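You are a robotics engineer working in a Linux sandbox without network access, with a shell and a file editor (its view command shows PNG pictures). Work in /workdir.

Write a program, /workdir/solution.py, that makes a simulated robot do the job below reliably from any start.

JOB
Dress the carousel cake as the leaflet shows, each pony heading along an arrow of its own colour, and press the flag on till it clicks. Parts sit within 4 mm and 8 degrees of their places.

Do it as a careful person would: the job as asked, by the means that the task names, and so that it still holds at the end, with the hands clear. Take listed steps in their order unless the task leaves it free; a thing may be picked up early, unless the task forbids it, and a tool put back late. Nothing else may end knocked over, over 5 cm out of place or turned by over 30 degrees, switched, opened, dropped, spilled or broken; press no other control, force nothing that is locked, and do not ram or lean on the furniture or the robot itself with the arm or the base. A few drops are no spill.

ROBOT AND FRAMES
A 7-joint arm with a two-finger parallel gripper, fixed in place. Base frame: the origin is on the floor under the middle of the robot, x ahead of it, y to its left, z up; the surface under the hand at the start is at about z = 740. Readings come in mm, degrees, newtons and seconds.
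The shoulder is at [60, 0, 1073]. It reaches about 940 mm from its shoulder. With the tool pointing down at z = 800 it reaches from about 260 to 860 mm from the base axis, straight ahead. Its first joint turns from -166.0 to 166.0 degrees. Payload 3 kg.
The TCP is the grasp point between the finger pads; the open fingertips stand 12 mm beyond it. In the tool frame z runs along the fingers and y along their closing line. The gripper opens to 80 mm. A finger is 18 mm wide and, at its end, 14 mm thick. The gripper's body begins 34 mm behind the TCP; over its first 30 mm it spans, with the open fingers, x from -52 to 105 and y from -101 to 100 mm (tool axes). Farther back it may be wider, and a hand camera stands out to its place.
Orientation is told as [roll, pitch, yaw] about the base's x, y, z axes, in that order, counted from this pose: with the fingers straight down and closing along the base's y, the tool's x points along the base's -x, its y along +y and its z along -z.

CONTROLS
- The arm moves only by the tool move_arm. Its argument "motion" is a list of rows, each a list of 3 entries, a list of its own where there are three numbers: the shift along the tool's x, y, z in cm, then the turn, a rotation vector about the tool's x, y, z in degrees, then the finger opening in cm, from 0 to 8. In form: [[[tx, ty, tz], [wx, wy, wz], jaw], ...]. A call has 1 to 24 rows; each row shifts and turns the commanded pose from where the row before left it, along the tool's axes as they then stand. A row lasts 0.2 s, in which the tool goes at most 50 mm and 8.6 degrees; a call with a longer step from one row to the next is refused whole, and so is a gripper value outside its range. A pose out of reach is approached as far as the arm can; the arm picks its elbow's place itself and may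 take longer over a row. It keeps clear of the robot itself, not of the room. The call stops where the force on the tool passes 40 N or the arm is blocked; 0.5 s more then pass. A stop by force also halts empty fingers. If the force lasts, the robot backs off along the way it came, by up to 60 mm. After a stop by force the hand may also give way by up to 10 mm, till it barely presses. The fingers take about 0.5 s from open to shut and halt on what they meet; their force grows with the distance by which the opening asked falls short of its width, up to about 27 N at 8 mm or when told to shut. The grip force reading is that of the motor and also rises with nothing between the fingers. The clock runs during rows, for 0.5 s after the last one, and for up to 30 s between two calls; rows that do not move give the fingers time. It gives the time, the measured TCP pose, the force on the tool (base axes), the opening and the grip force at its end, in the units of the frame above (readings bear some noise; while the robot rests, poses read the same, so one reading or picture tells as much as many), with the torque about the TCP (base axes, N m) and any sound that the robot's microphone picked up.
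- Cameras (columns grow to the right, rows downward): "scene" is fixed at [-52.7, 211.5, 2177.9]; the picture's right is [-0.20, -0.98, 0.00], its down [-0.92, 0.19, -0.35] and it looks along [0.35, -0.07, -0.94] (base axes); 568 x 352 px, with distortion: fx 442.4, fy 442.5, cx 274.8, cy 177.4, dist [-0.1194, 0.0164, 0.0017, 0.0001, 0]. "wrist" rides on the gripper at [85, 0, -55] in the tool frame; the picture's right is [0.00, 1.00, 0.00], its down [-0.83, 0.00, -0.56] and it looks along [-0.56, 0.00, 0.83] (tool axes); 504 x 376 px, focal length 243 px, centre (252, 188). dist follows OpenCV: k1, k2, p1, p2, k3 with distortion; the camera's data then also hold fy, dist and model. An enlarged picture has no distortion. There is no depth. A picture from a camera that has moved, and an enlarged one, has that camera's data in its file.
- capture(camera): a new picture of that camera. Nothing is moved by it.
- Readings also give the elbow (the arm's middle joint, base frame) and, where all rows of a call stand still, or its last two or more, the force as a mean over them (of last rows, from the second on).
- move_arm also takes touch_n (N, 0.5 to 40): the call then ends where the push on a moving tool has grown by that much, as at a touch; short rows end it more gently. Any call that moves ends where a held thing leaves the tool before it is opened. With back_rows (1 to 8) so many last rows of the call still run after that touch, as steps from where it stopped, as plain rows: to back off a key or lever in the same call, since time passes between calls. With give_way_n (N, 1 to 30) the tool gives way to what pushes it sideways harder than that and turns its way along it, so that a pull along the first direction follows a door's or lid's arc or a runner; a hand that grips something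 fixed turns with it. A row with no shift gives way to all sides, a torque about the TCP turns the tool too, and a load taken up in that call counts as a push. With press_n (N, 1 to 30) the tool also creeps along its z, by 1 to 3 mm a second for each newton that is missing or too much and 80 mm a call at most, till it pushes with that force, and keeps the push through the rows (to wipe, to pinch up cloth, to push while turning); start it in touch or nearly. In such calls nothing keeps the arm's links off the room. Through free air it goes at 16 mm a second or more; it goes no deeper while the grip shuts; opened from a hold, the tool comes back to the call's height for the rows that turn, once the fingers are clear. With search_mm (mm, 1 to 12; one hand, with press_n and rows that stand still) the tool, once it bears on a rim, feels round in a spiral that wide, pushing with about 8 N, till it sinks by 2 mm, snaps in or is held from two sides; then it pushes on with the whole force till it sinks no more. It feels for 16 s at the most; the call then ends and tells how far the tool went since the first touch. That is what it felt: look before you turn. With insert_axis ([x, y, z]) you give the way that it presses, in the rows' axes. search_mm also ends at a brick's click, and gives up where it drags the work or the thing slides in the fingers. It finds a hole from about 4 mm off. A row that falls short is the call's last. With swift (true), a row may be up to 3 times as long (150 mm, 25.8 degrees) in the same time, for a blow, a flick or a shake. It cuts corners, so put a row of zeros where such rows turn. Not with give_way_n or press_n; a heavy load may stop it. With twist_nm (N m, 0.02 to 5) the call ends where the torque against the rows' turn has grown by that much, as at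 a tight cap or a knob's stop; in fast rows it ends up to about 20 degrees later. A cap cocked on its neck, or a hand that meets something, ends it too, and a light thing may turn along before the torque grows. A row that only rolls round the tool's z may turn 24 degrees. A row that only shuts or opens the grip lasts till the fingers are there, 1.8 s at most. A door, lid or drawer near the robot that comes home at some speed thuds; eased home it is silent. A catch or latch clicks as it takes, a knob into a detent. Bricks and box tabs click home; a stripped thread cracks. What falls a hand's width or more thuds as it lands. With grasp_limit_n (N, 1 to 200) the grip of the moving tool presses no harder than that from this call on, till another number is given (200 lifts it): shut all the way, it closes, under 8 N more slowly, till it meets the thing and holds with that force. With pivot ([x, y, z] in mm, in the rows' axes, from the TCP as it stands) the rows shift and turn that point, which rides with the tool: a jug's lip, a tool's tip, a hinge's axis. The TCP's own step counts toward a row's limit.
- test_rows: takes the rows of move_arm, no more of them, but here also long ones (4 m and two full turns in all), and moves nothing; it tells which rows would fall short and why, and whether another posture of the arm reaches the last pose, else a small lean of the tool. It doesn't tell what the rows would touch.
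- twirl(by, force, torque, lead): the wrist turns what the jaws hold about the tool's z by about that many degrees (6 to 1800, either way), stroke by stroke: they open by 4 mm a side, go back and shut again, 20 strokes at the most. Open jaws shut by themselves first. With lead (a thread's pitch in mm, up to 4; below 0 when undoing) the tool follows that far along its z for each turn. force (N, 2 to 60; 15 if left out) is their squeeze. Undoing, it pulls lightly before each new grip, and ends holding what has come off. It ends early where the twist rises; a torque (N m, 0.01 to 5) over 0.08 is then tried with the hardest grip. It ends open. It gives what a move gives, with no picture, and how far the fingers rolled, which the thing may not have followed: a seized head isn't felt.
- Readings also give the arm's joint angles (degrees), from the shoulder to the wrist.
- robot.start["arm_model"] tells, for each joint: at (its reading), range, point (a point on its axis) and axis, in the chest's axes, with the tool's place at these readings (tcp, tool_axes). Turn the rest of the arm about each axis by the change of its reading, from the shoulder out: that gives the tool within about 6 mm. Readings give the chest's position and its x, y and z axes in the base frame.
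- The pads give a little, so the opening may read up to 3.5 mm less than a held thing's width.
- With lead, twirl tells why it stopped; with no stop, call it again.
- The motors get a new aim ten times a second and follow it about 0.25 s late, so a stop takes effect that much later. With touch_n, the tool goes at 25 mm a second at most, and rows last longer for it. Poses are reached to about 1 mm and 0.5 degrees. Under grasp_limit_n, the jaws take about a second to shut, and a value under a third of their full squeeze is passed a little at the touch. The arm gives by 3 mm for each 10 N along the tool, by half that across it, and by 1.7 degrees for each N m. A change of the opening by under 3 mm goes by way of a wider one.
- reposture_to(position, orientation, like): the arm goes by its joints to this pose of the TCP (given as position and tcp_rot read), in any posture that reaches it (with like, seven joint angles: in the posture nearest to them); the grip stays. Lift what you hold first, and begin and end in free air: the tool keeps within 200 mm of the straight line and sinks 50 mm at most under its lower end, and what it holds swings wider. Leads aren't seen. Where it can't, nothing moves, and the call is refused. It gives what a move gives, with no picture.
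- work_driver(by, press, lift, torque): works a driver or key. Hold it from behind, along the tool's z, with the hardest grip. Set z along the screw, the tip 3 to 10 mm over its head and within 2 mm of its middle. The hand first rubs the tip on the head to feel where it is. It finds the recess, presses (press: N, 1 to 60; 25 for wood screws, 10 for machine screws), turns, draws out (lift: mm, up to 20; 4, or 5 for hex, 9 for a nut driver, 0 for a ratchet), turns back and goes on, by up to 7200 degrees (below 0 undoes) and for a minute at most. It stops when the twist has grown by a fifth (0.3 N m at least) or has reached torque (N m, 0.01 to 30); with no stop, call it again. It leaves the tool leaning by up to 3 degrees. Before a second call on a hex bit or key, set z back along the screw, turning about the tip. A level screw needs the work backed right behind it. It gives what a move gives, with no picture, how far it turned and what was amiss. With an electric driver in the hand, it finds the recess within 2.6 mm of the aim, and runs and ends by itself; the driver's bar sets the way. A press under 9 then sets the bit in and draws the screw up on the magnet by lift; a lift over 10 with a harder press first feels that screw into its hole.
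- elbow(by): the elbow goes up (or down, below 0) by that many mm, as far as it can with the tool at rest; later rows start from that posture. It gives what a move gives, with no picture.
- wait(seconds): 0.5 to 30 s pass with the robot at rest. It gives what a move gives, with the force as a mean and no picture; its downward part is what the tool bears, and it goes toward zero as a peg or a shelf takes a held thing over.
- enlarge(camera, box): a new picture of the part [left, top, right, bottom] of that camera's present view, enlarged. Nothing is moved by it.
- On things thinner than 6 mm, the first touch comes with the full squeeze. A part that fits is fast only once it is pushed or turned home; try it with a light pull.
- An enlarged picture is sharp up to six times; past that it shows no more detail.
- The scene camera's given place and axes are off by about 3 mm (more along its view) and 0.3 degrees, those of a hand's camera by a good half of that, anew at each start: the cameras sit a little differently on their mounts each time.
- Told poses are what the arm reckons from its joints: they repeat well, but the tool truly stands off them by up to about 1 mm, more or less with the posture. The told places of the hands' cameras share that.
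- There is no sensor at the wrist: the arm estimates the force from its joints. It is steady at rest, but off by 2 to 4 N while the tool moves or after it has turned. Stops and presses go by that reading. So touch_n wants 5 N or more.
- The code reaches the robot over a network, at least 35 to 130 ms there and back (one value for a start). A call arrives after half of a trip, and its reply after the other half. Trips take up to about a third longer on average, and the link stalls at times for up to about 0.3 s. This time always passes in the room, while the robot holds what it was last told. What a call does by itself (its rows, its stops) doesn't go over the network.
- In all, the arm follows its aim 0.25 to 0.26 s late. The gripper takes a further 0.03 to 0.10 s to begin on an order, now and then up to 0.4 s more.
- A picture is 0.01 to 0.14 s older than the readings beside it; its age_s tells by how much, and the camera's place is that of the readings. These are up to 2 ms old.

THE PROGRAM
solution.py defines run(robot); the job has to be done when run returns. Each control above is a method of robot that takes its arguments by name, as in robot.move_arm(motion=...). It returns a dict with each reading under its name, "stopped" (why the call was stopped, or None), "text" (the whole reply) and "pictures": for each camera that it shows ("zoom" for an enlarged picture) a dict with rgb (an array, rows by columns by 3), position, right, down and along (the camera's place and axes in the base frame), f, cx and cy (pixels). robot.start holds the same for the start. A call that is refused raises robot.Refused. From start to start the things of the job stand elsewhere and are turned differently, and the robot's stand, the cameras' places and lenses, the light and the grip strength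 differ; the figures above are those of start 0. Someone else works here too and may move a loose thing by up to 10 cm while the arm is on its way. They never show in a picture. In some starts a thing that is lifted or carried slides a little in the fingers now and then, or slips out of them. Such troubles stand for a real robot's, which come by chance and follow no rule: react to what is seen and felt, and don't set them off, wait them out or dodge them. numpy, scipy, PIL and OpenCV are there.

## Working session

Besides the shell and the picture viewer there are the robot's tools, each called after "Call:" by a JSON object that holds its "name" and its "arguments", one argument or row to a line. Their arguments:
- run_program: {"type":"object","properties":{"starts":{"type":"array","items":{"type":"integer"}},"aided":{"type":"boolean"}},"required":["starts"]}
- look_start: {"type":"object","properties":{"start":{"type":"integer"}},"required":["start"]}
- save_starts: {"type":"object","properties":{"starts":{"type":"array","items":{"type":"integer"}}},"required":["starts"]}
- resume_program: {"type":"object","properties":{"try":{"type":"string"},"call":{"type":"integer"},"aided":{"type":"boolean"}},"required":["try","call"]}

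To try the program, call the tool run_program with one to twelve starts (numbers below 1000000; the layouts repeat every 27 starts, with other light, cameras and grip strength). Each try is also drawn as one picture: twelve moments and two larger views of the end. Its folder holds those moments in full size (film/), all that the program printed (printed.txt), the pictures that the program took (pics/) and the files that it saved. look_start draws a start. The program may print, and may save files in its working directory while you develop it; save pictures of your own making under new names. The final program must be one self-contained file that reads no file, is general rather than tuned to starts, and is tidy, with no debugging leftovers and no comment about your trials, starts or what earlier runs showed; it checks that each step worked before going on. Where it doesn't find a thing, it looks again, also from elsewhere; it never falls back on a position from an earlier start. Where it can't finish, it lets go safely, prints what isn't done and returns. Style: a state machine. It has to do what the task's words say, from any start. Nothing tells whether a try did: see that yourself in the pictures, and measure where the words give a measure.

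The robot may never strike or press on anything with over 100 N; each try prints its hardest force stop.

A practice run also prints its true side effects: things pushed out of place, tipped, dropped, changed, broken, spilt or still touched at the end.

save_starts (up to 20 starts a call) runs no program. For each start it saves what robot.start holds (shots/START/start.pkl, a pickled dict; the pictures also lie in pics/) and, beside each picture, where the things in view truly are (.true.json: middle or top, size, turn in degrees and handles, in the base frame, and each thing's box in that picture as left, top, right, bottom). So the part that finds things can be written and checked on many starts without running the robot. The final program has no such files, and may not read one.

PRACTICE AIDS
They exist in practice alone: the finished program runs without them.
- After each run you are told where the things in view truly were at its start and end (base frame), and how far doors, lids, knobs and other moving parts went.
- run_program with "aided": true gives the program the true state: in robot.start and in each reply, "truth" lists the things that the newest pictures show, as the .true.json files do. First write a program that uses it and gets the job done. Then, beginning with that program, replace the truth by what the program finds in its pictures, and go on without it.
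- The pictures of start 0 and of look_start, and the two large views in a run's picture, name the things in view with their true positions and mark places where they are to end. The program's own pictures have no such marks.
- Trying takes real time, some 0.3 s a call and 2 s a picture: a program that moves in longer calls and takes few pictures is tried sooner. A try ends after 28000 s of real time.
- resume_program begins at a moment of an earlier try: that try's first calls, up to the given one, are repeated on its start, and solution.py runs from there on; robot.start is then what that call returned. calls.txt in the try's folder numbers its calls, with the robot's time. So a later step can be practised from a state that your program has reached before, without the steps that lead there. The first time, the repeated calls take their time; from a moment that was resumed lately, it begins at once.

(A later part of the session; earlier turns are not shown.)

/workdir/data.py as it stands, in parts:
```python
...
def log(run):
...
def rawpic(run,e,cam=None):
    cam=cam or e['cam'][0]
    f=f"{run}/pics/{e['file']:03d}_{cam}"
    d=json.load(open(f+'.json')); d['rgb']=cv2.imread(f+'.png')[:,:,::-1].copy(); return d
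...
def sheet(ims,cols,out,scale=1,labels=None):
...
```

```bash
cd /workdir; cat src/d3_fitting.py src/d4_measuring.py src/e1_transfers.py
```

```text
# ----------------------------------------------------------------------------------------------
# Laying a thing's edges onto the edges in pictures
# ----------------------------------------------------------------------------------------------
NOTHING = np.zeros((0, 4))


def hidden_by(blockers, eye, points):
    """Which points lie behind one of the balls."""
    rays, offsets = unit(points - eye), blockers[:, :3] - eye
    along = rays @ offsets.T
    passing = (offsets ** 2).sum(1) - along ** 2 < blockers[:, 3] ** 2
    return (passing & (along > 0) & (along + blockers[:, 3] < np.linalg.norm(points - eye, axis=1)[:, None])).any(1)


class Outline:
    """The edges that a thing in some frame shows in a picture, and the picture's edges beside them."""

    def __init__(self, picture, kind, frame, blockers=NOTHING):
        self.picture = picture
        points, directions = visible_edges(LOOKS[kind], transform(inverse(frame), picture.eye[None])[0])
        world = transform(frame, points)
        pixels = picture.project(world)
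        along = picture.project(transform(frame, points + 0.1 * directions)) - pixels
        length = np.linalg.norm(along, axis=1) / (0.1 * picture.scale_at(world))
        good = picture.shows(pixels) & (length > 0.25) & ~hidden_by(blockers, picture.eye, world)
        self.points, self.directions, self.pixels = points[good], directions[good], pixels[good]
        self.normals = unit(along[good])[:, ::-1] * [1, -1]
        self.share = good.sum() / max(1, (length > 0.25).sum())
        self.scale = picture.scale_at(world).mean() if len(world) else 1.0
        self.found = self.strength = None

    def search(self, reach):
        """Finds the best edge within so many pixels on the normal through each point."""
        steps = np.arange(-np.ceil(reach) - 1.5, np.ceil(reach) + 1.6, 0.5)
        line = self.pixels[:, None] + self.normals[:, None] * steps[:, None]
        beside = self.normals[:, None, ::-1] * [1.2, -1.2]
        strips = np.array([sample(self.picture.opponent, line + side * beside) for side in range(-2, 3)])
        colours = strips.mean(0)
        slope = np.linalg.norm(colours[:, 2:] - colours[:, :-2], axis=2)
        peaks = (slope[:, 1:-1] >= slope[:, 2:]) & (slope[:, 1:-1] > slope[:, :-2])
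        askew = np.linalg.norm(strips[3:].mean(0) - strips[:2].mean(0), axis=2)[:, 2:-2] / 3.6
        floor = 0.02 * (colours[:, 2:-2, 0] + 20)
        strength = peaks * slope[:, 1:-1] ** 2 / (slope[:, 1:-1] ** 2 + 4 * askew ** 2 + floor ** 2)
        worth = strength * slope[:, 1:-1] ** 0.25 * np.exp(-0.8 * (steps[2:-2] / reach) ** 2)
        best, rows = worth.argmax(1), np.arange(len(line))
        before, peak, after = (slope[rows, best + shift] for shift in range(3))
        offset = steps[best + 2] + 0.25 * np.clip((after - before) / np.maximum(2 * peak - before - after, 1e-6), -1, 1)
        self.strength = strength[rows, best]
        self.found = self.pixels + self.normals * offset[:, None]
        return self

    def misses(self, frame, camera=None):
        """How many pixels each edge of the thing lies from the edge found for it."""
        return ((self.picture.project(transform(frame, self.points), camera) - self.found) * self.normals).sum(1)

    def agreement(self, frames, slack):
        """How well the picture's edges run along these ones in each of many frames, give or take slack mm."""
        blur = max(0.5, slack * self.scale)
        grain = ndimage.gaussian_filter(self.picture.grain, blur) - ndimage.gaussian_filter(self.picture.grain, 4 * blur)
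        chosen = slice(None, None, 1 + len(self.points) // 130)
        pixels = self.picture.project(transform(frames, self.points[chosen]))
        along = self.picture.project(transform(frames, (self.points + 0.1 * self.directions)[chosen])) - pixels
        expected = -np.exp(2j * np.arctan2(along[..., 1], along[..., 0]))
        return ((self.picture.look_up(grain, pixels) * expected.conj()).real * self.picture.shows(pixels)).mean(1)


def settle(misses, weights, values, spreads, tolerance):
    """Values near zero, in units of their spreads, that make most of the misses small."""
    now = misses(values)
    slopes = np.column_stack([(misses(values + step) - now) / 0.01 if step.any() else 0 * now
                              for step in np.diag(spreads) * 0.01])
    change = np.zeros(len(values))
    for _ in range(8):
        trust = weights / (1 + ((now + slopes @ change) / tolerance) ** 2) ** 1.5 / tolerance ** 2
        normal = slopes.T @ (slopes * trust[:, None]) + np.eye(len(values))
        change = -np.linalg.solve(normal, slopes.T @ (trust * now) + values / np.maximum(spreads, 1e-9))
    return values + change * spreads


def displacement(values):
    """The pose for three shifts and a rotation vector."""
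    return pose(values[:3], rotation(values[3:]))


class Sighting:
    """A frame for a thing, with the share of its edges that the pictures bear out."""

    def __init__(self, frame, support):
        self.frame, self.support = frame, support


def fitted(pictures, kind, frame, spreads, pivot=None, blockers=NOTHING, reaches=(2.5, 1.5, 0.9, 0.6)):
    """Lays a thing's edges onto the pictures; it may shift and turn along the pivot's axes by about the spreads."""
    pivot = pose(place_of(frame)) if pivot is None else pivot
    values, spreads, rest = np.zeros(6), np.array(spreads, float), inverse(pivot) @ frame

    def moved(by):
        return pivot @ displacement(by) @ rest

    def outlines(reach):
        drawn = [Outline(picture, kind, moved(values), blockers) for picture in pictures]
        return [outline.search(max(1.5, reach * outline.scale)) for outline in drawn if outline.share > 0.2]

    for reach in reaches:
        seen = outlines(reach)
        if not seen:
            return Sighting(frame, 0.0)
        tolerance = np.concatenate([np.full(len(o.points), max(0.6, 0.25 * reach * o.scale)) for o in seen])
        values = settle(lambda by: np.concatenate([outline.misses(moved(by)) for outline in seen]),
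                        0.2 * np.concatenate([outline.strength for outline in seen]), values, spreads, tolerance)
    borne = [o.strength * np.exp(-0.5 * (o.misses(moved(values)) / (0.6 + 0.06 * o.scale)) ** 2) for o in outlines(0.4)]
    return Sighting(moved(values), np.concatenate(borne).mean() if borne else 0.0)


def displacements(*ranges):
    """The poses for all combinations of three shifts and three turns."""
    values = np.array(list(itertools.product(*[np.atleast_1d(entry) for entry in ranges])), float)
    frames = np.tile(np.eye(4), (len(values), 1, 1))
    frames[:, :3, 3], frames[:, :3, :3] = values[:, :3], rotation(values[:, 3:])
    return frames


def span(reach, step):
    return np.arange(-np.floor(reach / step), np.floor(reach / step) + 1) * step


def likeliest(pictures, kind, frame, frames, slack, count, blockers=NOTHING):
    """The few distinct frames, out of many near a given one, in which a thing best agrees with the pictures."""
    drawn = [Outline(picture, kind, frame, blockers) for picture in pictures]
    score = sum((outline.agreement(frames, slack) for outline in drawn if outline.share > 0.2), np.zeros(len(frames)))
    marks = transform(frames, SHAPES[kind][::max(1, len(SHAPES[kind]) // 6), :3] + [3, 0, 0])
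    chosen = []
    while len(chosen) < count and np.isfinite(score.max()):
        chosen.append(frames[score.argmax()])
        score[np.linalg.norm(marks - marks[score.argmax()], axis=2).max(1) < 1.5 + 2 * slack] = -np.inf
    return chosen


def best_of(sightings):
    return max(sightings, key=lambda sighting: sighting.support, default=Sighting(np.eye(4), 0.0))


# ----------------------------------------------------------------------------------------------
# Measuring a thing whose place is roughly known
# ----------------------------------------------------------------------------------------------
# How far each kind may be turned about its own axis unnoticed, and the step in which to search for that.
SPIN_SEARCH = {'cake': (4, 1), 'pole': (0, 1), 'stick': (90, 12), 'pony': (4, 2), 'canopy': (15, 1.5), 'bead': (0, 1),
               'flag': (18, 3)}


def measure_standing(pictures, kind, frame, reach=4.0, lean=0.0, blockers=NOTHING):
    """Finds a thing within reach of where it is thought to stand."""
    spin, step = SPIN_SEARCH[kind]
    slack = max(0.5, reach / 8)
    shifts = span(reach, 1.6 * slack)
    frames = frame @ displacements(shifts, shifts, 0, 0, 0, span(spin, step))
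    spreads = (2, 2, 0.5, lean, lean, spin / 3)
    return best_of(fitted(pictures, kind, start, spreads, start, blockers, (1.5 + slack, 1.2, 0.8, 0.6))
                   for start in likeliest(pictures, kind, frame, frames, slack, 4, blockers))


def measure_held(picture, kind, frame):
    """Finds the part between the fingers, where it may have slid and tipped in the plane of the pads."""
    axis = frame[:3, 2]
    across = unit(np.cross(picture.tool[:3, 1], axis))
    height = (place_of(picture.tool) - place_of(frame)) @ axis
    pivot = pose(place_of(frame) + axis * height, np.column_stack([across, np.cross(axis, across), axis]))
    from_pivot = inverse(pivot) @ frame
    tilt, spin = {'bead': (30, 0), 'flag': (12, 18), 'canopy': (8, 14)}.get(kind, (12, 0))

    def guesses(start, slack, count, *ranges):
        frames = start @ inverse(from_pivot) @ displacements(*ranges) @ from_pivot
        return likeliest([picture], kind, start, frames, slack, count)

    def settled(start, spreads):
        return fitted([picture], kind, start, spreads, start @ inverse(from_pivot), reaches=(0.9, 0.6, 0.4))

    tight, loose = (0.5, 1, 0.4, 0.5, 0.15, 1), (1.5, 1, 1.5, 0.5, tilt / 8, 2)
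    still = best_of(settled(start, tight) for start in guesses(
        frame, 0.3, 4, span(1.6, 0.4), span(2.4, 0.3), span(1, 0.5), 0, 0, span(spin, 2)))
    rough = guesses(still.frame, 0.7, 8, span(6, 1), span(1, 1), np.arange(-32, 4, 1.2), 0, span(tilt, tilt / 8), 0)
    fine = (span(1.2, 0.4), span(0.8, 0.4), span(1.5, 0.5), 0, span(tilt / 6, tilt / 12), span(spin / 2, 2))
    slid = best_of(settled(start, loose) for guess in rough + [still.frame] for start in guesses(guess, 0.3, 2, *fine))
    slid.still = still
    return slid


# ----------------------------------------------------------------------------------------------
# How each part is taken and set down
# ----------------------------------------------------------------------------------------------
def grip(x, z, yaw, pitch, penalty=0.0):
    """A pose of the tool in a part's frame, with the cost of using it."""
    return tool_pose((x, 0, z), yaw, pitch), penalty


class Handling:
    """Grips of a kind of part, its width between the pads, the opening round it and the lifts at both ends."""

    def __init__(self, grips, width, opening, lifts, spins=(0,)):
        self.grips, self.width, self.opening, self.lifts, self.spins = grips, width, opening, lifts, spins


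ALL_ROUND = tuple(range(0, 360, 30))
HANDLING = {
    'pole': Handling([grip(0, 198, 0, 0)], 8, 30, (110, 75), ALL_ROUND),
    'stick': Handling([grip(0, 123, 0, 0), grip(0, 123, 0, -15, 8)], 10, 30, (160, 150), ALL_ROUND),
    'pony': Handling([grip(-17, 43, 180, 27), grip(16, 47, 0, 27), grip(-19, 42, 180, 21, 3), grip(18, 47, 0, 22, 3)],
                     8, 22, (160, 190)),
    'canopy': Handling([grip(0, 72, 0, 0)], 26, 52, (215, 110), ALL_ROUND),
    'bead': Handling([grip(0, 15, 0, 0)] + [grip(0, 17, 0, pitch, abs(pitch) / 6) for pitch in (15, -15, 30, -30, 45)],
                     25, 44, (120, 80), tuple(range(0, 360, 15))),
    'flag': Handling([grip(0, 40, yaw + skew, pitch, abs(pitch) / 6 + abs(skew) / 10) for yaw in (0, 180)
                      for skew in (0, 20, -20) for pitch in (0, 15, -15, 30, -30)], 4, 24, (120, 70)),
}
RELAY_GRIPS = [grip(x, z, yaw, pitch, 3) for x, z in ((-14, 40), (14, 46)) for yaw in (0, 180) for pitch in (-16, 0, 16)]


class Part:
    def __init__(self, name, kind, frame, colour=None):
        self.name, self.kind, self.frame, self.colour = name, kind, frame, colour


class Transfer:
    """A way to take a part from where it is to a seat, with one grip."""

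    def __init__(self, part, seat, grip_pose, pick, place, cost):
        self.part, self.seat, self.grip, self.pick, self.place, self.cost = part, seat, grip_pose, pick, place, cost


def ways_to(planner, part, frames, grips, lift, ignore):
    """For each grip, the approaches to the part as it would stand in any of these frames."""
    goals = [frame @ tool for frame in frames for tool, _ in grips]
    found = planner.approaches(goals, lift, HANDLING[part.kind].opening, ignore)
    return [[way for way in found if way.index % len(grips) == index] for index in range(len(grips))]


def best_transfer(planner, part, seats, grips=None, ignore=()):
    """The cheapest transfer of a part to any of the seats, given as (frame, penalty), or None."""
    handling = HANDLING[part.kind]
    grips = grips or handling.grips
    ignore = [part.name, *ignore]
    picks = ways_to(planner, part, [part.frame @ upright((0, 0, 0), spin) for spin in handling.spins], grips,
                    handling.lifts[0], ignore)
    usable = [index for index, ways in enumerate(picks) if ways]
    if not usable:
        return None
    grips, picks = [grips[index] for index in usable], [picks[index] for index in usable]
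    places = ways_to(planner, part, [frame for frame, _ in seats], grips, handling.lifts[1], ignore)
    best = None
    for (tool, penalty), pick_ways, place_ways in zip(grips, picks, places):
        for pick, place in itertools.product(pick_ways, place_ways):
            seat, seat_penalty = seats[place.index // len(grips)]
            cost = pick.cost + place.cost + penalty + seat_penalty + np.abs(pick.hover - place.hover).max() / 60
            if best is None or cost < best.cost:
                best = Transfer(part, seat, tool, pick, place, cost)
    return best


def spun(frame, spins, penalty=0.0):
    return [(frame @ upright((0, 0, 0), spin), penalty) for spin in spins]


ARROW_COLOURS = ('blue', 'yellow', 'pink') * 2


def pony_seat(cake, index):
    return cake @ upright(heading(60.0 * index) * RING_RADIUS + UP * (CAKE_HEIGHT - TAB_DEPTH), 60 * index + 90)


def stick_seat(cake, index):
    return cake @ pose(heading(60.0 * index + 30) * RING_RADIUS + UP * (CAKE_HEIGHT - HOLE_DEPTH))


def axis_seat(cake, kind):
    """Where the parts on the cake's axis belong."""
    pole = CAKE_HEIGHT - HOLE_DEPTH
    bead = pole + POLE_LENGTH - 32
    height = {'pole': pole, 'canopy': bead - CANOPY_HEIGHT, 'bead': bead, 'flag': bead + BEAD_HEIGHT}[kind]
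    return cake @ upright(UP * height, -90)


def pony_transfer(planner, cake, ponies, free_arrows, free_slots):
    """The next move of a pony: onto an arrow of its colour, or else into a rack slot from which it can get there."""
    def onto(pony, arrows, ignore=()):
        return best_transfer(planner, pony, [(pony_seat(cake, index), 0.0) for index in arrows], ignore=ignore)

    def cost_of(transfer):
        return 60.0 if transfer is None else transfer.cost

    names, share = [pony.name for pony in ponies], {}
    for colour in sorted({pony.colour for pony in ponies}):
        herd = [pony for pony in ponies if pony.colour == colour]
        arrows = [index for index in free_arrows if ARROW_COLOURS[index] == colour]
        costs = {(pony, index): cost_of(onto(pony, [index], names)) for pony in herd for index in arrows}
        pairings = [list(zip(order, places)) for order in itertools.permutations(herd)
                    for places in itertools.permutations(arrows)]
        share.update(min(pairings, key=lambda pairs: sum(costs[pair] for pair in pairs)))
    direct = min((onto(pony, [index]) for pony, index in share.items()), key=cost_of, default=None)
    if direct is not None:
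        return direct
    best = None
    for (pony, index), slot, spin in itertools.product(share.items(), free_slots, (0, 180)):
        seat = slot @ upright((0, 0, 0), spin)
        onward = onto(Part(pony.name, 'pony', seat), [index])
        relay = onward and best_transfer(planner, pony, [(seat, onward.cost)], HANDLING['pony'].grips + RELAY_GRIPS)
        if relay and (best is None or relay.cost < best.cost):
            best = relay
    return best


def finishing_transfer(planner, cake, part):
    """The transfer of the pole, canopy, bead or flag to the cake's axis, turned as the leaflet shows if it can be."""
    seat = axis_seat(cake, part.kind)
    if part.kind == 'flag':
        seats = spun(seat, [0]) + spun(seat, [60, 120, 180, 240, 300], 15.0)
    else:
        seats = spun(seat, range(0, 360, 60 if part.kind == 'canopy' else 30))
    return best_transfer(planner, part, seats, ignore=['pole'] if part.kind == 'canopy' else [])


def parking_transfer(planner, cake, part, stays):
    """A move to open board for a small part that the built carousel would put out of reach, or None.

    stays names the things that will still be where they are when the part's turn comes.
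    """
    later = planner.imagining({name: planner.things[name] for name in stays if name in planner.things})
    for kind in ('pole', 'canopy'):
        later.put(kind, kind, axis_seat(cake, kind))
    for index in range(6):
        later.put(f'pony {index}', 'pony', pony_seat(cake, index))
        later.put(f'stick {index}', 'stick', stick_seat(cake, index))

    def cost_later(frame):
        transfer = finishing_transfer(later, cake, Part(part.name, part.kind, frame))
        return np.inf if transfer is None else transfer.cost

    limit = cost_later(part.frame)
    if limit < 13:
        return None
    spots = transform(planner.board, np.array([(x, y, 0.0) for x in range(-110, 91, 25) for y in range(-410, -209, 25)]))
    room = ball_gap(balls(spots + UP * 10, 0)[:, None], planner.obstacles([part.name]))
    open_spots = (room > 42) & (np.linalg.norm(spots - place_of(cake), axis=1) > 235)
    comfort = np.minimum(room, 70) - 0.2 * np.abs(np.linalg.norm(spots[:, :2], axis=1) - 520)
    chosen = spots[open_spots][np.argsort(-comfort[open_spots])[:3]]
    seats = [(upright(spot, yaw), 0.0) for spot in chosen for yaw in range(0, 360, 45)]
    if part.kind == 'flag':
        seats = [(seat, cost_later(seat) / 2) for seat, _ in seats]
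    transfer = best_transfer(planner, part, seats) if seats else None
    return transfer if transfer and transfer.cost < limit + 4 else None
```

```bash
cd /workdir; cat aided1.py; cat dev_log.py; cat data.py; cat vis.py
```

```text
KINDS = ('pony', 'stick', 'pole', 'canopy', 'bead', 'flag', 'cake')
def truth_frame(t):
    p = np.array([t['centre'][0], t['centre'][1], t['foot_top_z'][0]], float)
    if 'flag' in t['name']: p -= 15 * heading(float(t['yaw']))
    return upright(p, t['yaw'])
def kind_of(t): return [k for k in KINDS if k in t['name']][0]

class Job:
    def __init__(s, robot):
        s.r = robot; s.pl = Planner(robot.start); s.arm = Arm(robot, s.pl); s.cam = Cameras(robot, s.arm); s.parts = []
    def tag(s, t): s.r.tag = t
    def seen(s): return [t for t in s.r.last.get('truth', []) if any(k in t['name'] for k in KINDS)]
    def note(s, T):
        for t in T:
            if not any(k in t['name'] for k in KINDS) or 'board' in t['name']: continue
            k, f = kind_of(t), truth_frame(t)
            same = [p for p in s.parts if p.kind == k and (k not in ('pony', 'stick') or np.linalg.norm(place_of(p.frame) - place_of(f)) < 20)]
            if not same:
                same = [Part(f'{k}{len(s.parts)}' if k in ('pony', 'stick') else k, k, f, t['name'].split()[0])]; s.parts += same
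            same[0].frame = f; s.pl.put(same[0].name, k, f)
    def of(s, k): return [p for p in s.parts if p.kind == k]
    def view(s, target, dist, yaw, pitch):
        opts = [(dy, dp) for dy in (0, 20, -20, 45, -45, 90, -90) for dp in (0, -15, 15, -30)]
        ways = s.pl.approaches([s.cam.viewing_pose(target, dist, yaw + dy, pitch + dp) for dy, dp in opts], 0, s.arm.jaw, least=25)
        if not ways: print('NO VIEW', s.r.tag); return False
        w = min(ways, key=lambda w: w.cost + abs(opts[w.index][0]) / 4 + abs(opts[w.index][1]) / 3)
        s.arm.travel(w.hover); return True
    def near(s, kind, f):
        T = [t for t in s.seen() if kind in t['name']]
        if not T: return None
        return min(T, key=lambda t: np.linalg.norm(place_of(truth_frame(t)) - place_of(f)))
    def shot(s, tag, part, frame, extra=None, margin=12):
        s.tag(f'{part.name}:{tag}'); sh = placed(frame, SHAPES[part.kind])
        pts = np.vstack([sh[:, :3] + d * (sh[:, 3:] + margin) for d in np.vstack([np.eye(3), -np.eye(3)])] + ([] if extra is None else [extra]))
        s.r.extra = dict(part=part.name, kind=part.kind, colour=part.colour, frame=frame, cake=s.cake)
        s.cam.enlarged(pts); t = s.near(part.kind, frame)
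        if t is None: print('   not in view'); return None
        mid = transform(frame, np.array([[15. if part.kind == 'flag' else 0, 0, t['size'][2] / 2]]))[0]
        d = (np.array(t['centre']) - mid)
        print('   truth', t['centre'], 'yaw', t['yaw'], 'tilt', t['tilt'], t['foot_top_z'], 'off(tool axes)', np.round(d @ s.arm.tool[:3, :3], 1), 'OFF!' if np.linalg.norm(d) > 2.6 or t['tilt'] > 1 else '')
        return t
    def do(s, tr):
        arm, p = s.arm, tr.part; h = HANDLING[p.kind]
        print(f'== {p.name} {p.colour} cost {tr.cost:.1f}', np.round(place_of(p.frame)), '->', np.round(place_of(tr.seat)), 'grip', np.round(place_of(tr.grip)), round(180 - tilt_of(tr.grip)))
        s.tag(p.name + ':go'); arm.set_jaw(h.opening); arm.travel(tr.pick.hover)
        goal = tr.pick.goal
        arm.move_freely(shifted(goal, UP * 45))
        t = s.shot('pre', p, p.frame)
        if t is None or np.linalg.norm(place_of(truth_frame(t)) - place_of(p.frame)) > 3:
            print('MOVED!'); arm.move_freely(tr.pick.tools[-1]); s.tag(p.name + ':moved'); s.cam.whole(); t = s.near(p.kind, p.frame)
            if t is None: s.cam.whole('scene'); t = s.near(p.kind, p.frame)
            print(t); p.frame = truth_frame(t); s.pl.put(p.name, p.kind, p.frame); return False
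        s.tag(p.name + ':grasp'); arm.move_freely(arm.corrected(shifted(goal, UP * 12))); arm.move_freely(arm.corrected(goal), 10)
        print('   miss', np.round(place_of(arm.tool) - place_of(goal), 1))
        arm.set_jaw(0); arm.held_width = h.width
        held = inverse(arm.tool) @ p.frame; held[1, 3] = 0; held[:3, :3] = inverse(tr.grip)[:3, :3] @ rotation(UP * 0)
        del s.pl.things[p.name]; arm.load = placed(held, SHAPES[p.kind])
        s.shot('shut', p, arm.tool @ held)
        s.tag(p.name + ':lift'); arm.move_freely(shifted(arm.aim, UP * 30), 10); arm.move_freely(tr.pick.tools[-1])
        s.shot('lifted', p, arm.tool @ held)
        s.tag(p.name + ':carry'); arm.travel(tr.place.hover)
        goal = tr.seat @ inverse(held); tip = place_of(held)
        depth = {'pony': 14, 'stick': 26, 'pole': 26, 'canopy': 60, 'bead': 32, 'flag': 12}[p.kind]
        s.shot('hover', p, arm.tool @ held)
        s.tag(p.name + ':down'); arm.move_freely(arm.corrected(shifted(goal, UP * (depth + 14)), tip))
        print('   miss', np.round(transform(arm.tool, tip[None])[0] - place_of(tr.seat), 1))
        t = s.shot('above', p, arm.tool @ held, transform(tr.seat, circle(35, depth, 8)))
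        if t is not None:
            mid = transform(arm.tool @ held, np.array([[15. if p.kind == 'flag' else 0, 0, t['size'][2] / 2]]))[0]
            d = np.array(t['centre']) - mid
            if np.linalg.norm(d) > 2.0:
                s.tag(p.name + ':slid'); s.cam.enlarged(transform(arm.tool, circle(60, 30, 8)), 'scene')
                held[:3, 3] += d @ arm.tool[:3, :3]; goal = tr.seat @ inverse(held); tip = place_of(held)
        s.tag(p.name + ':insert'); arm.move_freely(arm.corrected(shifted(goal, UP * (depth + 3)), tip), 6)
        print('   miss', np.round(transform(arm.tool, tip[None])[0] - place_of(tr.seat), 1))
        arm.move(arm.corrected(shifted(goal, UP * (-3 if p.kind == 'flag' and tr.seat[2, 3] > 900 else 0.5)), tip), 3, touch_n=12)
        short = arm.tool[2, 3] - goal[2, 3]; print('   miss', np.round(transform(arm.tool, tip[None])[0] - place_of(tr.seat), 1))
        if short > 3:
            print('SHORT', short); s.shot('short', p, arm.tool @ held, transform(tr.seat, circle(35, depth, 8)))
            s.tag(p.name + ':search')
            arm.move(arm.aim, rest=1, press_n=10, search_mm=5, insert_axis=(-UP @ arm.aim[:3, :3]).tolist()); arm.aim = arm.tool
            print('   miss', np.round(transform(arm.tool, tip[None])[0] - place_of(tr.seat), 1))
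        s.tag(p.name + ':release'); arm.release(h.opening)
        p.frame = tr.seat; s.pl.put(p.name, p.kind, tr.seat)
        arm.move_freely(shifted(arm.aim, UP * 45), 15); s.shot('placed', p, tr.seat, margin=25)
        s.tag(p.name + ':away'); arm.move_freely(tr.place.tools[-1])
        return True
    def attempt(s, make):
        for _ in range(3):
            tr = make()
            if tr is None: print('NO TRANSFER'); return None
            try:
                if s.do(tr): return tr
            except Dropped:
                print('DROPPED', s.r.tag, s.arm.reading['text']); p = tr.part
                s.r.wait(seconds=1.5); s.tag(p.name + ':dropped'); s.cam.whole(); s.cam.whole('scene'); print([t for t in s.seen() if p.kind in t['name']])
                s.arm.release(80); s.arm.move_freely(shifted(s.arm.aim, UP * max(0, 1090 - s.arm.aim[2, 3])))
                s.cam.whole(); print([t for t in s.seen() if p.kind in t['name']])
                return tr
    def run(s):
        arm, pl = s.arm, s.pl
        s.note(s.r.start['truth'])
        arm.move_freely(shifted(arm.aim, UP * max(0, 1150 - arm.aim[2, 3])))
        f = s.of('cake')[0].frame; psi = yaw_of(f) + 90; s.cake = cake = upright(place_of(f), psi)
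        s.tag('lookout'); az = np.clip(np.round((bearing(place_of(f)) - 10) / 45) * 45 + 10, -35, 55)
        s.view(heading(az) * 520 + UP * 830, 470, az, 34); s.cam.whole()
        pl.board = cake @ pose((-3, 0, 0)); pl.things['leaflet'] = furniture(pl.board)
        at = lambda x, y, z: transform(cake, np.array([[x, y, z]], float))[0]
        for i, (dy, pitch) in enumerate(((-80, 5), (0, 34), (80, 5))):
            s.tag(f'cake{i}')
            if s.view(at(0, 0, 78), 330, psi + dy, pitch): s.cam.enlarged(transform(cake, circle(100, 78, 12))); s.cam.whole()
        for i, (y, dy, pitch) in enumerate(((280, 0, 0), (300, 25, 20), (-250, -25, 20), (-270, 0, 0))):
            s.tag(f'side{i}')
            if s.view(at(0, y, 40), 370, psi + dy, pitch):
                s.cam.whole(); s.note(s.seen())
                s.cam.enlarged(np.array([at(x, y + b, z) for x in (-110, 110) for b in (-135, 135) for z in (0, 100)])); s.note(s.seen())
        print('FLAG', [(np.round(place_of(p.frame)).tolist(), round(yaw_of(p.frame))) for p in s.of('flag')], len(s.parts))
        pole = s.of('pole')[0]; pl.put('stand', 'stand', upright(place_of(pole.frame), psi))
        def park():
            for p in s.of('bead') + s.of('flag'):
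                mk = lambda: parking_transfer(pl, cake, p, ['leaflet', 'cake', 'stand', 'flag'])
                if mk(): print('PARK'); s.attempt(mk)
        park()
        s.attempt(lambda: finishing_transfer(pl, cake, pole))
        park()
        pon, arrows, slots = s.of('pony'), list(range(6)), []
        while pon:
            was = {p: p.frame for p in pon}
            t = s.attempt(lambda: pony_transfer(pl, cake, pon, arrows, slots))
            if t is None: break
            slots.append(was[t.part]); hit = [i for i in arrows if np.allclose(pony_seat(cake, i), t.seat)]
            if hit: arrows.remove(hit[0])
            else: slots = [f for f in slots if np.linalg.norm(place_of(f) - place_of(t.seat)) > 5]
            if hit or t.part.frame is not t.seat: pon.remove(t.part)
        for i, p in enumerate(s.of('stick')):
            s.attempt(lambda: best_transfer(pl, p, spun(stick_seat(cake, i), ALL_ROUND)))
        for k in ('canopy', 'bead', 'flag'):
            if not s.of(k): print('NO', k); continue
            s.attempt(lambda: finishing_transfer(pl, cake, s.of(k)[0]))
        s.tag('end'); s.cam.whole()

def run(robot):
    r = Logged(robot)
    try: Job(r).run()
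    except Exception: traceback.print_exc()
    r.save()


import pickle, time, traceback
class Logged:
    """Development wrapper: logs every call."""
    def __init__(self, robot):
        self._r, self.start, self.Refused = robot, robot.start, robot.Refused
        self.n, self.tag, self.log, self.truth, self.extra = 0, 'start', [], {}, {}
        self._keep('start', {}, robot.start)
    def _keep(self, name, kw, r):
        self.log.append(dict(n=self.n, tag=self.tag, call=name, kw=kw, extra=dict(self.extra), reply={k: v for k, v in r.items() if k not in ('pictures', 'text')}, notes=self.notes(r), cam=list(r.get('pictures') or {})))
    def notes(self, r):
        skip = ('t', 'position', 'tcp_rot', 'wrist_force', 'ft_torque', 'opening', 'finger_force', 'joint angles', 'elbow', 'chest position', 'chest axes', 'mean force')
        return [l[:110] for l in r['text'].split('\n') if l.split(':')[0] not in skip and not l.startswith('joints allow')]
    def __getattr__(self, name):
        def call(**kw):
            self.n += 1
            r = getattr(self._r, name)(**kw)
            self._keep(name, kw, r); self.last = r
            if name in ('capture', 'enlarge'):
                print(f'  [{self.n}] pic {self.tag}')
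            elif 'position' in r and (r.get('stopped') or self.notes(r) or VERBOSE):
                print(f"  [{self.n}] {name[:4]} {self.tag} t{r['t']} {r['position']} {r['tcp_rot']} F{r['wrist_force']} op{r['opening']} {self.notes(r) or ''}")
            return r
        return call
    def save(self):
        pickle.dump(self.log, open('log.pkl', 'wb'))
VERBOSE = False
import pickle,glob,json,cv2,numpy as np,re,os
from core import *
def runs(pat='01[23]_*'): return sorted(glob.glob('runs/'+pat))
def log(run):
    L=pickle.load(open(run+'/log.pkl','rb'))
    ns=sorted({int(os.path.basename(f).split('_')[0]) for f in glob.glob(run+'/pics/*.png')})
    E=[e for e in L if e['cam']]
    assert len(ns)==len(E),(run,len(ns),len(E))
    for e,n in zip(E,ns): e['file']=n
    last=None
    for e in L:
        if 'position' in e['reply'] and (last is None or e['call'] not in ('capture','enlarge')): last=e['reply']
        e['tool']=tool_pose(last['position'],last['tcp_rot'][2],last['tcp_rot'][1],last['tcp_rot'][0]); e['opening']=last['opening']
    return L
def rawpic(run,e,cam=None):
    cam=cam or e['cam'][0]
    f=f"{run}/pics/{e['file']:03d}_{cam}"
    d=json.load(open(f+'.json')); d['rgb']=cv2.imread(f+'.png')[:,:,::-1].copy(); return d
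def pic(run,e,mounting=None,cam=None):
    mounting=mounting if mounting is not None else {'wrist':np.eye(4),'scene':np.eye(4)}
    return Picture(rawpic(run,e,cam),cam or e['kw']['camera'],mounting,e['tool'],e['opening'])
def pics(L,pat): return [e for e in L if e['cam'] and re.search(pat,e['tag'])]
def tool_at(L,e):
    r=[x for x in L if x['n']<=e['n'] and 'position' in x['reply']][-1]['reply']
    return tool_pose(r['position'],r['tcp_rot'][2],r['tcp_rot'][1],r['tcp_rot'][0])
def sheet(ims,cols,out,scale=1,labels=None):
    o=[]
    for i,im in enumerate(ims):
        im=np.ascontiguousarray(im[:,:,::-1]) if im.ndim==3 else cv2.cvtColor(im,cv2.COLOR_GRAY2BGR)
        if scale!=1: im=cv2.resize(im,None,fx=scale,fy=scale,interpolation=cv2.INTER_AREA if scale<1 else cv2.INTER_CUBIC)
        if labels: cv2.putText(im,str(labels[i]),(3,12),0,0.45,(0,255,0),1)
        o.append(im)
    H=max(i.shape[0] for i in o);W=max(i.shape[1] for i in o)
    o=[cv2.copyMakeBorder(i,0,H-i.shape[0]+2,0,W-i.shape[1]+2,0) for i in o]
    while len(o)%cols: o.append(o[0]*0)
    cv2.imwrite(out,np.vstack([np.hstack(o[i:i+cols]) for i in range(0,len(o),cols)]))
def true_cake(L):
    t=[t for t in L[0]['reply']['truth'] if t['name']=='iced cake'][0]
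    return upright((t['centre'][0],t['centre'][1],752),t['yaw']+90)
from data import *
def draw(P,outs,scale=2,found=False,col=(0,255,0)):
    im=cv2.resize(P.rgb,None,fx=scale,fy=scale,interpolation=cv2.INTER_CUBIC)
    g=200/max(60,np.percentile(im,97)); im=np.clip(im*g,0,255).astype(np.uint8)
    for o in outs:
        for p in o.pixels: cv2.circle(im,tuple(np.round((p*scale-0.5)*16).astype(int)),10,col,-1,cv2.LINE_AA,4)
        if found and o.found is not None:
            for p,s in zip(o.found,o.strength):
                if s>0.5: cv2.circle(im,tuple(np.round((p*scale-0.5)*16).astype(int)),10,(0,128,255),-1,cv2.LINE_AA,4)
    return im
def calib(ps,cake,mount=True,verbose=False):
    M=ps[0].mounting; v=np.zeros(10); sp=np.array([5,5,0.6,3, 1.0,1.0,2.5,.12,.12,.12])
    if not mount: sp[4:]=1e-3
    fr=lambda v: cake@upright(v[:3],v[3])
    for reach in (8,6,4,3,2,2):
        M['wrist']=displacement(v[4:]) if mount else M['wrist']
        O=[Outline(p,'cake',fr(v)) for p in ps]
        for o in O: o.search(reach)
        f=lambda v: np.concatenate([o.misses(fr(v),o.picture.told@displacement(v[4:]) if mount else None) for o in O])
        v=settle(f,np.concatenate([o.strength for o in O])*0.05,v,sp,reach/3)
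    if mount: M['wrist']=displacement(v[4:])
    return fr(v),v,O,f(v)
def mounted(r,L=None):
    f=r+'/cal.pkl'
    if os.path.exists(f): return pickle.load(open(f,'rb'))
    L=L or log(r); M={'wrist':np.eye(4),'scene':np.eye(4)}
    ps=[pic(r,e,M) for e in pics(L,'^cake') if e['call']=='enlarge']
    c=calib(ps,true_cake(L))[0]
    pickle.dump((M,c),open(f,'wb')); return M,c
def fit(ps,kind,frame,sp=(3,3,1,1e-3,1e-3,3),reaches=(3,2,1.2,0.8,0.8),hides=None):
    v=np.zeros(6); sp=np.array(sp,float); fr=lambda v: frame@displacement(v)
    for reach in reaches:
        O=[Outline(p,kind,fr(v)) for p in ps]
        for o in O: o.search(max(2,reach*o.picture.scale_at(place_of(frame)+UP*40)))
        f=lambda v: np.concatenate([o.misses(fr(v)) for o in O])
        v=settle(f,np.concatenate([o.strength for o in O])*0.2,v,sp,max(0.7,reach*0.6))
    O=[Outline(p,kind,fr(v)) for p in ps]
    for o in O: o.search(2)
    return fr(v),v,O
def crop(im,O,scale,m=20):
    p=np.vstack([o.pixels for o in O])*scale; a=np.maximum(p.min(0)-m,0).astype(int); b=(p.max(0)+m).astype(int)
    return im[a[1]:b[1],a[0]:b[0]]
def rectify(P,frame,xs,zs,y,k=12,marks=None):
    X,Z=np.meshgrid(np.arange(xs[0],xs[1],1/k)+.5/k,np.arange(zs[1],zs[0],-1/k)-.5/k)
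    px=P.project(transform(frame,np.stack([X,np.full_like(X,y),Z],-1).reshape(-1,3))).reshape(X.shape+(2,))
    im=cv2.remap(P.rgb,(px-.5).astype(np.float32),None,cv2.INTER_CUBIC); im=np.clip(im*(230/np.percentile(im,99)),0,255).astype(np.uint8)
    for x in range(int(np.ceil(xs[0]/5))*5,xs[1],5):
        for z in range(int(np.ceil(zs[0]/5))*5,zs[1],5):
            cv2.circle(im,(int((x-xs[0])*k),int((zs[1]-z)*k)),2 if x%10 or z%10 else 3,(0,255,255),-1)
        if x%10==0: cv2.putText(im,str(x),(int((x-xs[0])*k)-8,im.shape[0]-4),0,.5,(0,255,255))
    for z in range(int(np.ceil(zs[0]/10))*10,zs[1],10): cv2.putText(im,str(z),(2,int((zs[1]-z)*k)+5),0,.5,(0,255,255))
    if marks is not None: cv2.polylines(im,[np.round(np.c_[marks[:,0]-xs[0],zs[1]-marks[:,1]]*k*16).astype(np.int32)],True,(0,255,0),1,cv2.LINE_AA,4)
    return im
FLAGS={1:(375,-84,-118),2:(288,169,-86),3:(303,17,-99),6:(460,7,-140),10:(310,282,133),15:(369,209,-70),18:(392,264,128),20:(311,-102,-56),21:(437,188,73),25:(355,-39,168)}
def start_of(r): return int(r.split('start')[1])
def true_flag(r):
    if start_of(r) not in FLAGS: return None
    x,y,a=FLAGS[start_of(r)]; return upright(np.array([x,y,752.])-15*heading(float(a)),a)

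def show(P,kind,frames,scale=2,mask=False):
    O=[Outline(P,kind,f) for f in frames]; im=draw(P,[],scale)
    for o,c in zip(O,((0,255,0),(0,128,255),(255,0,255))*9):
        for p in o.pixels: cv2.circle(im,tuple(np.round((p*scale-0.5)*16).astype(int)),10,c,-1,cv2.LINE_AA,4)
    if mask:
        m=cv2.resize(P.clear.astype(np.uint8),im.shape[1::-1],interpolation=0); im[cv2.morphologyEx(m,cv2.MORPH_GRADIENT,np.ones((2,2)))>0]=(0,255,255)
    return im
```

```bash
cd /workdir; . ./env.sh; cat > sv.py <<'E'
from vis import *
import sys
r=sys.argv[1]; L=log(r)
E=[e for e in L if e['cam']][:17]
ims=[];lab=[]
for e in E:
    for c in e['cam']:
        if e['call']=='enlarge': continue
        ims.append(rawpic(r,e,c)['rgb']); lab.append(e['tag']+' '+c)
sheet(ims[:12],3,'pics/sv.png',1,lab)
E
python sv.py runs/013_start20; cat env.sh build.sh; cat shots/0/*.true.json | head -50
```

```text
export OMP_NUM_THREADS=1 OPENBLAS_NUM_THREADS=1 MALLOC_TRIM_THRESHOLD_=1000000000 MALLOC_MMAP_THRESHOLD_=1000000000
cat src/[a-e]*.py > core.pycat: 'shots/0/*.true.json': No such file or directory
```

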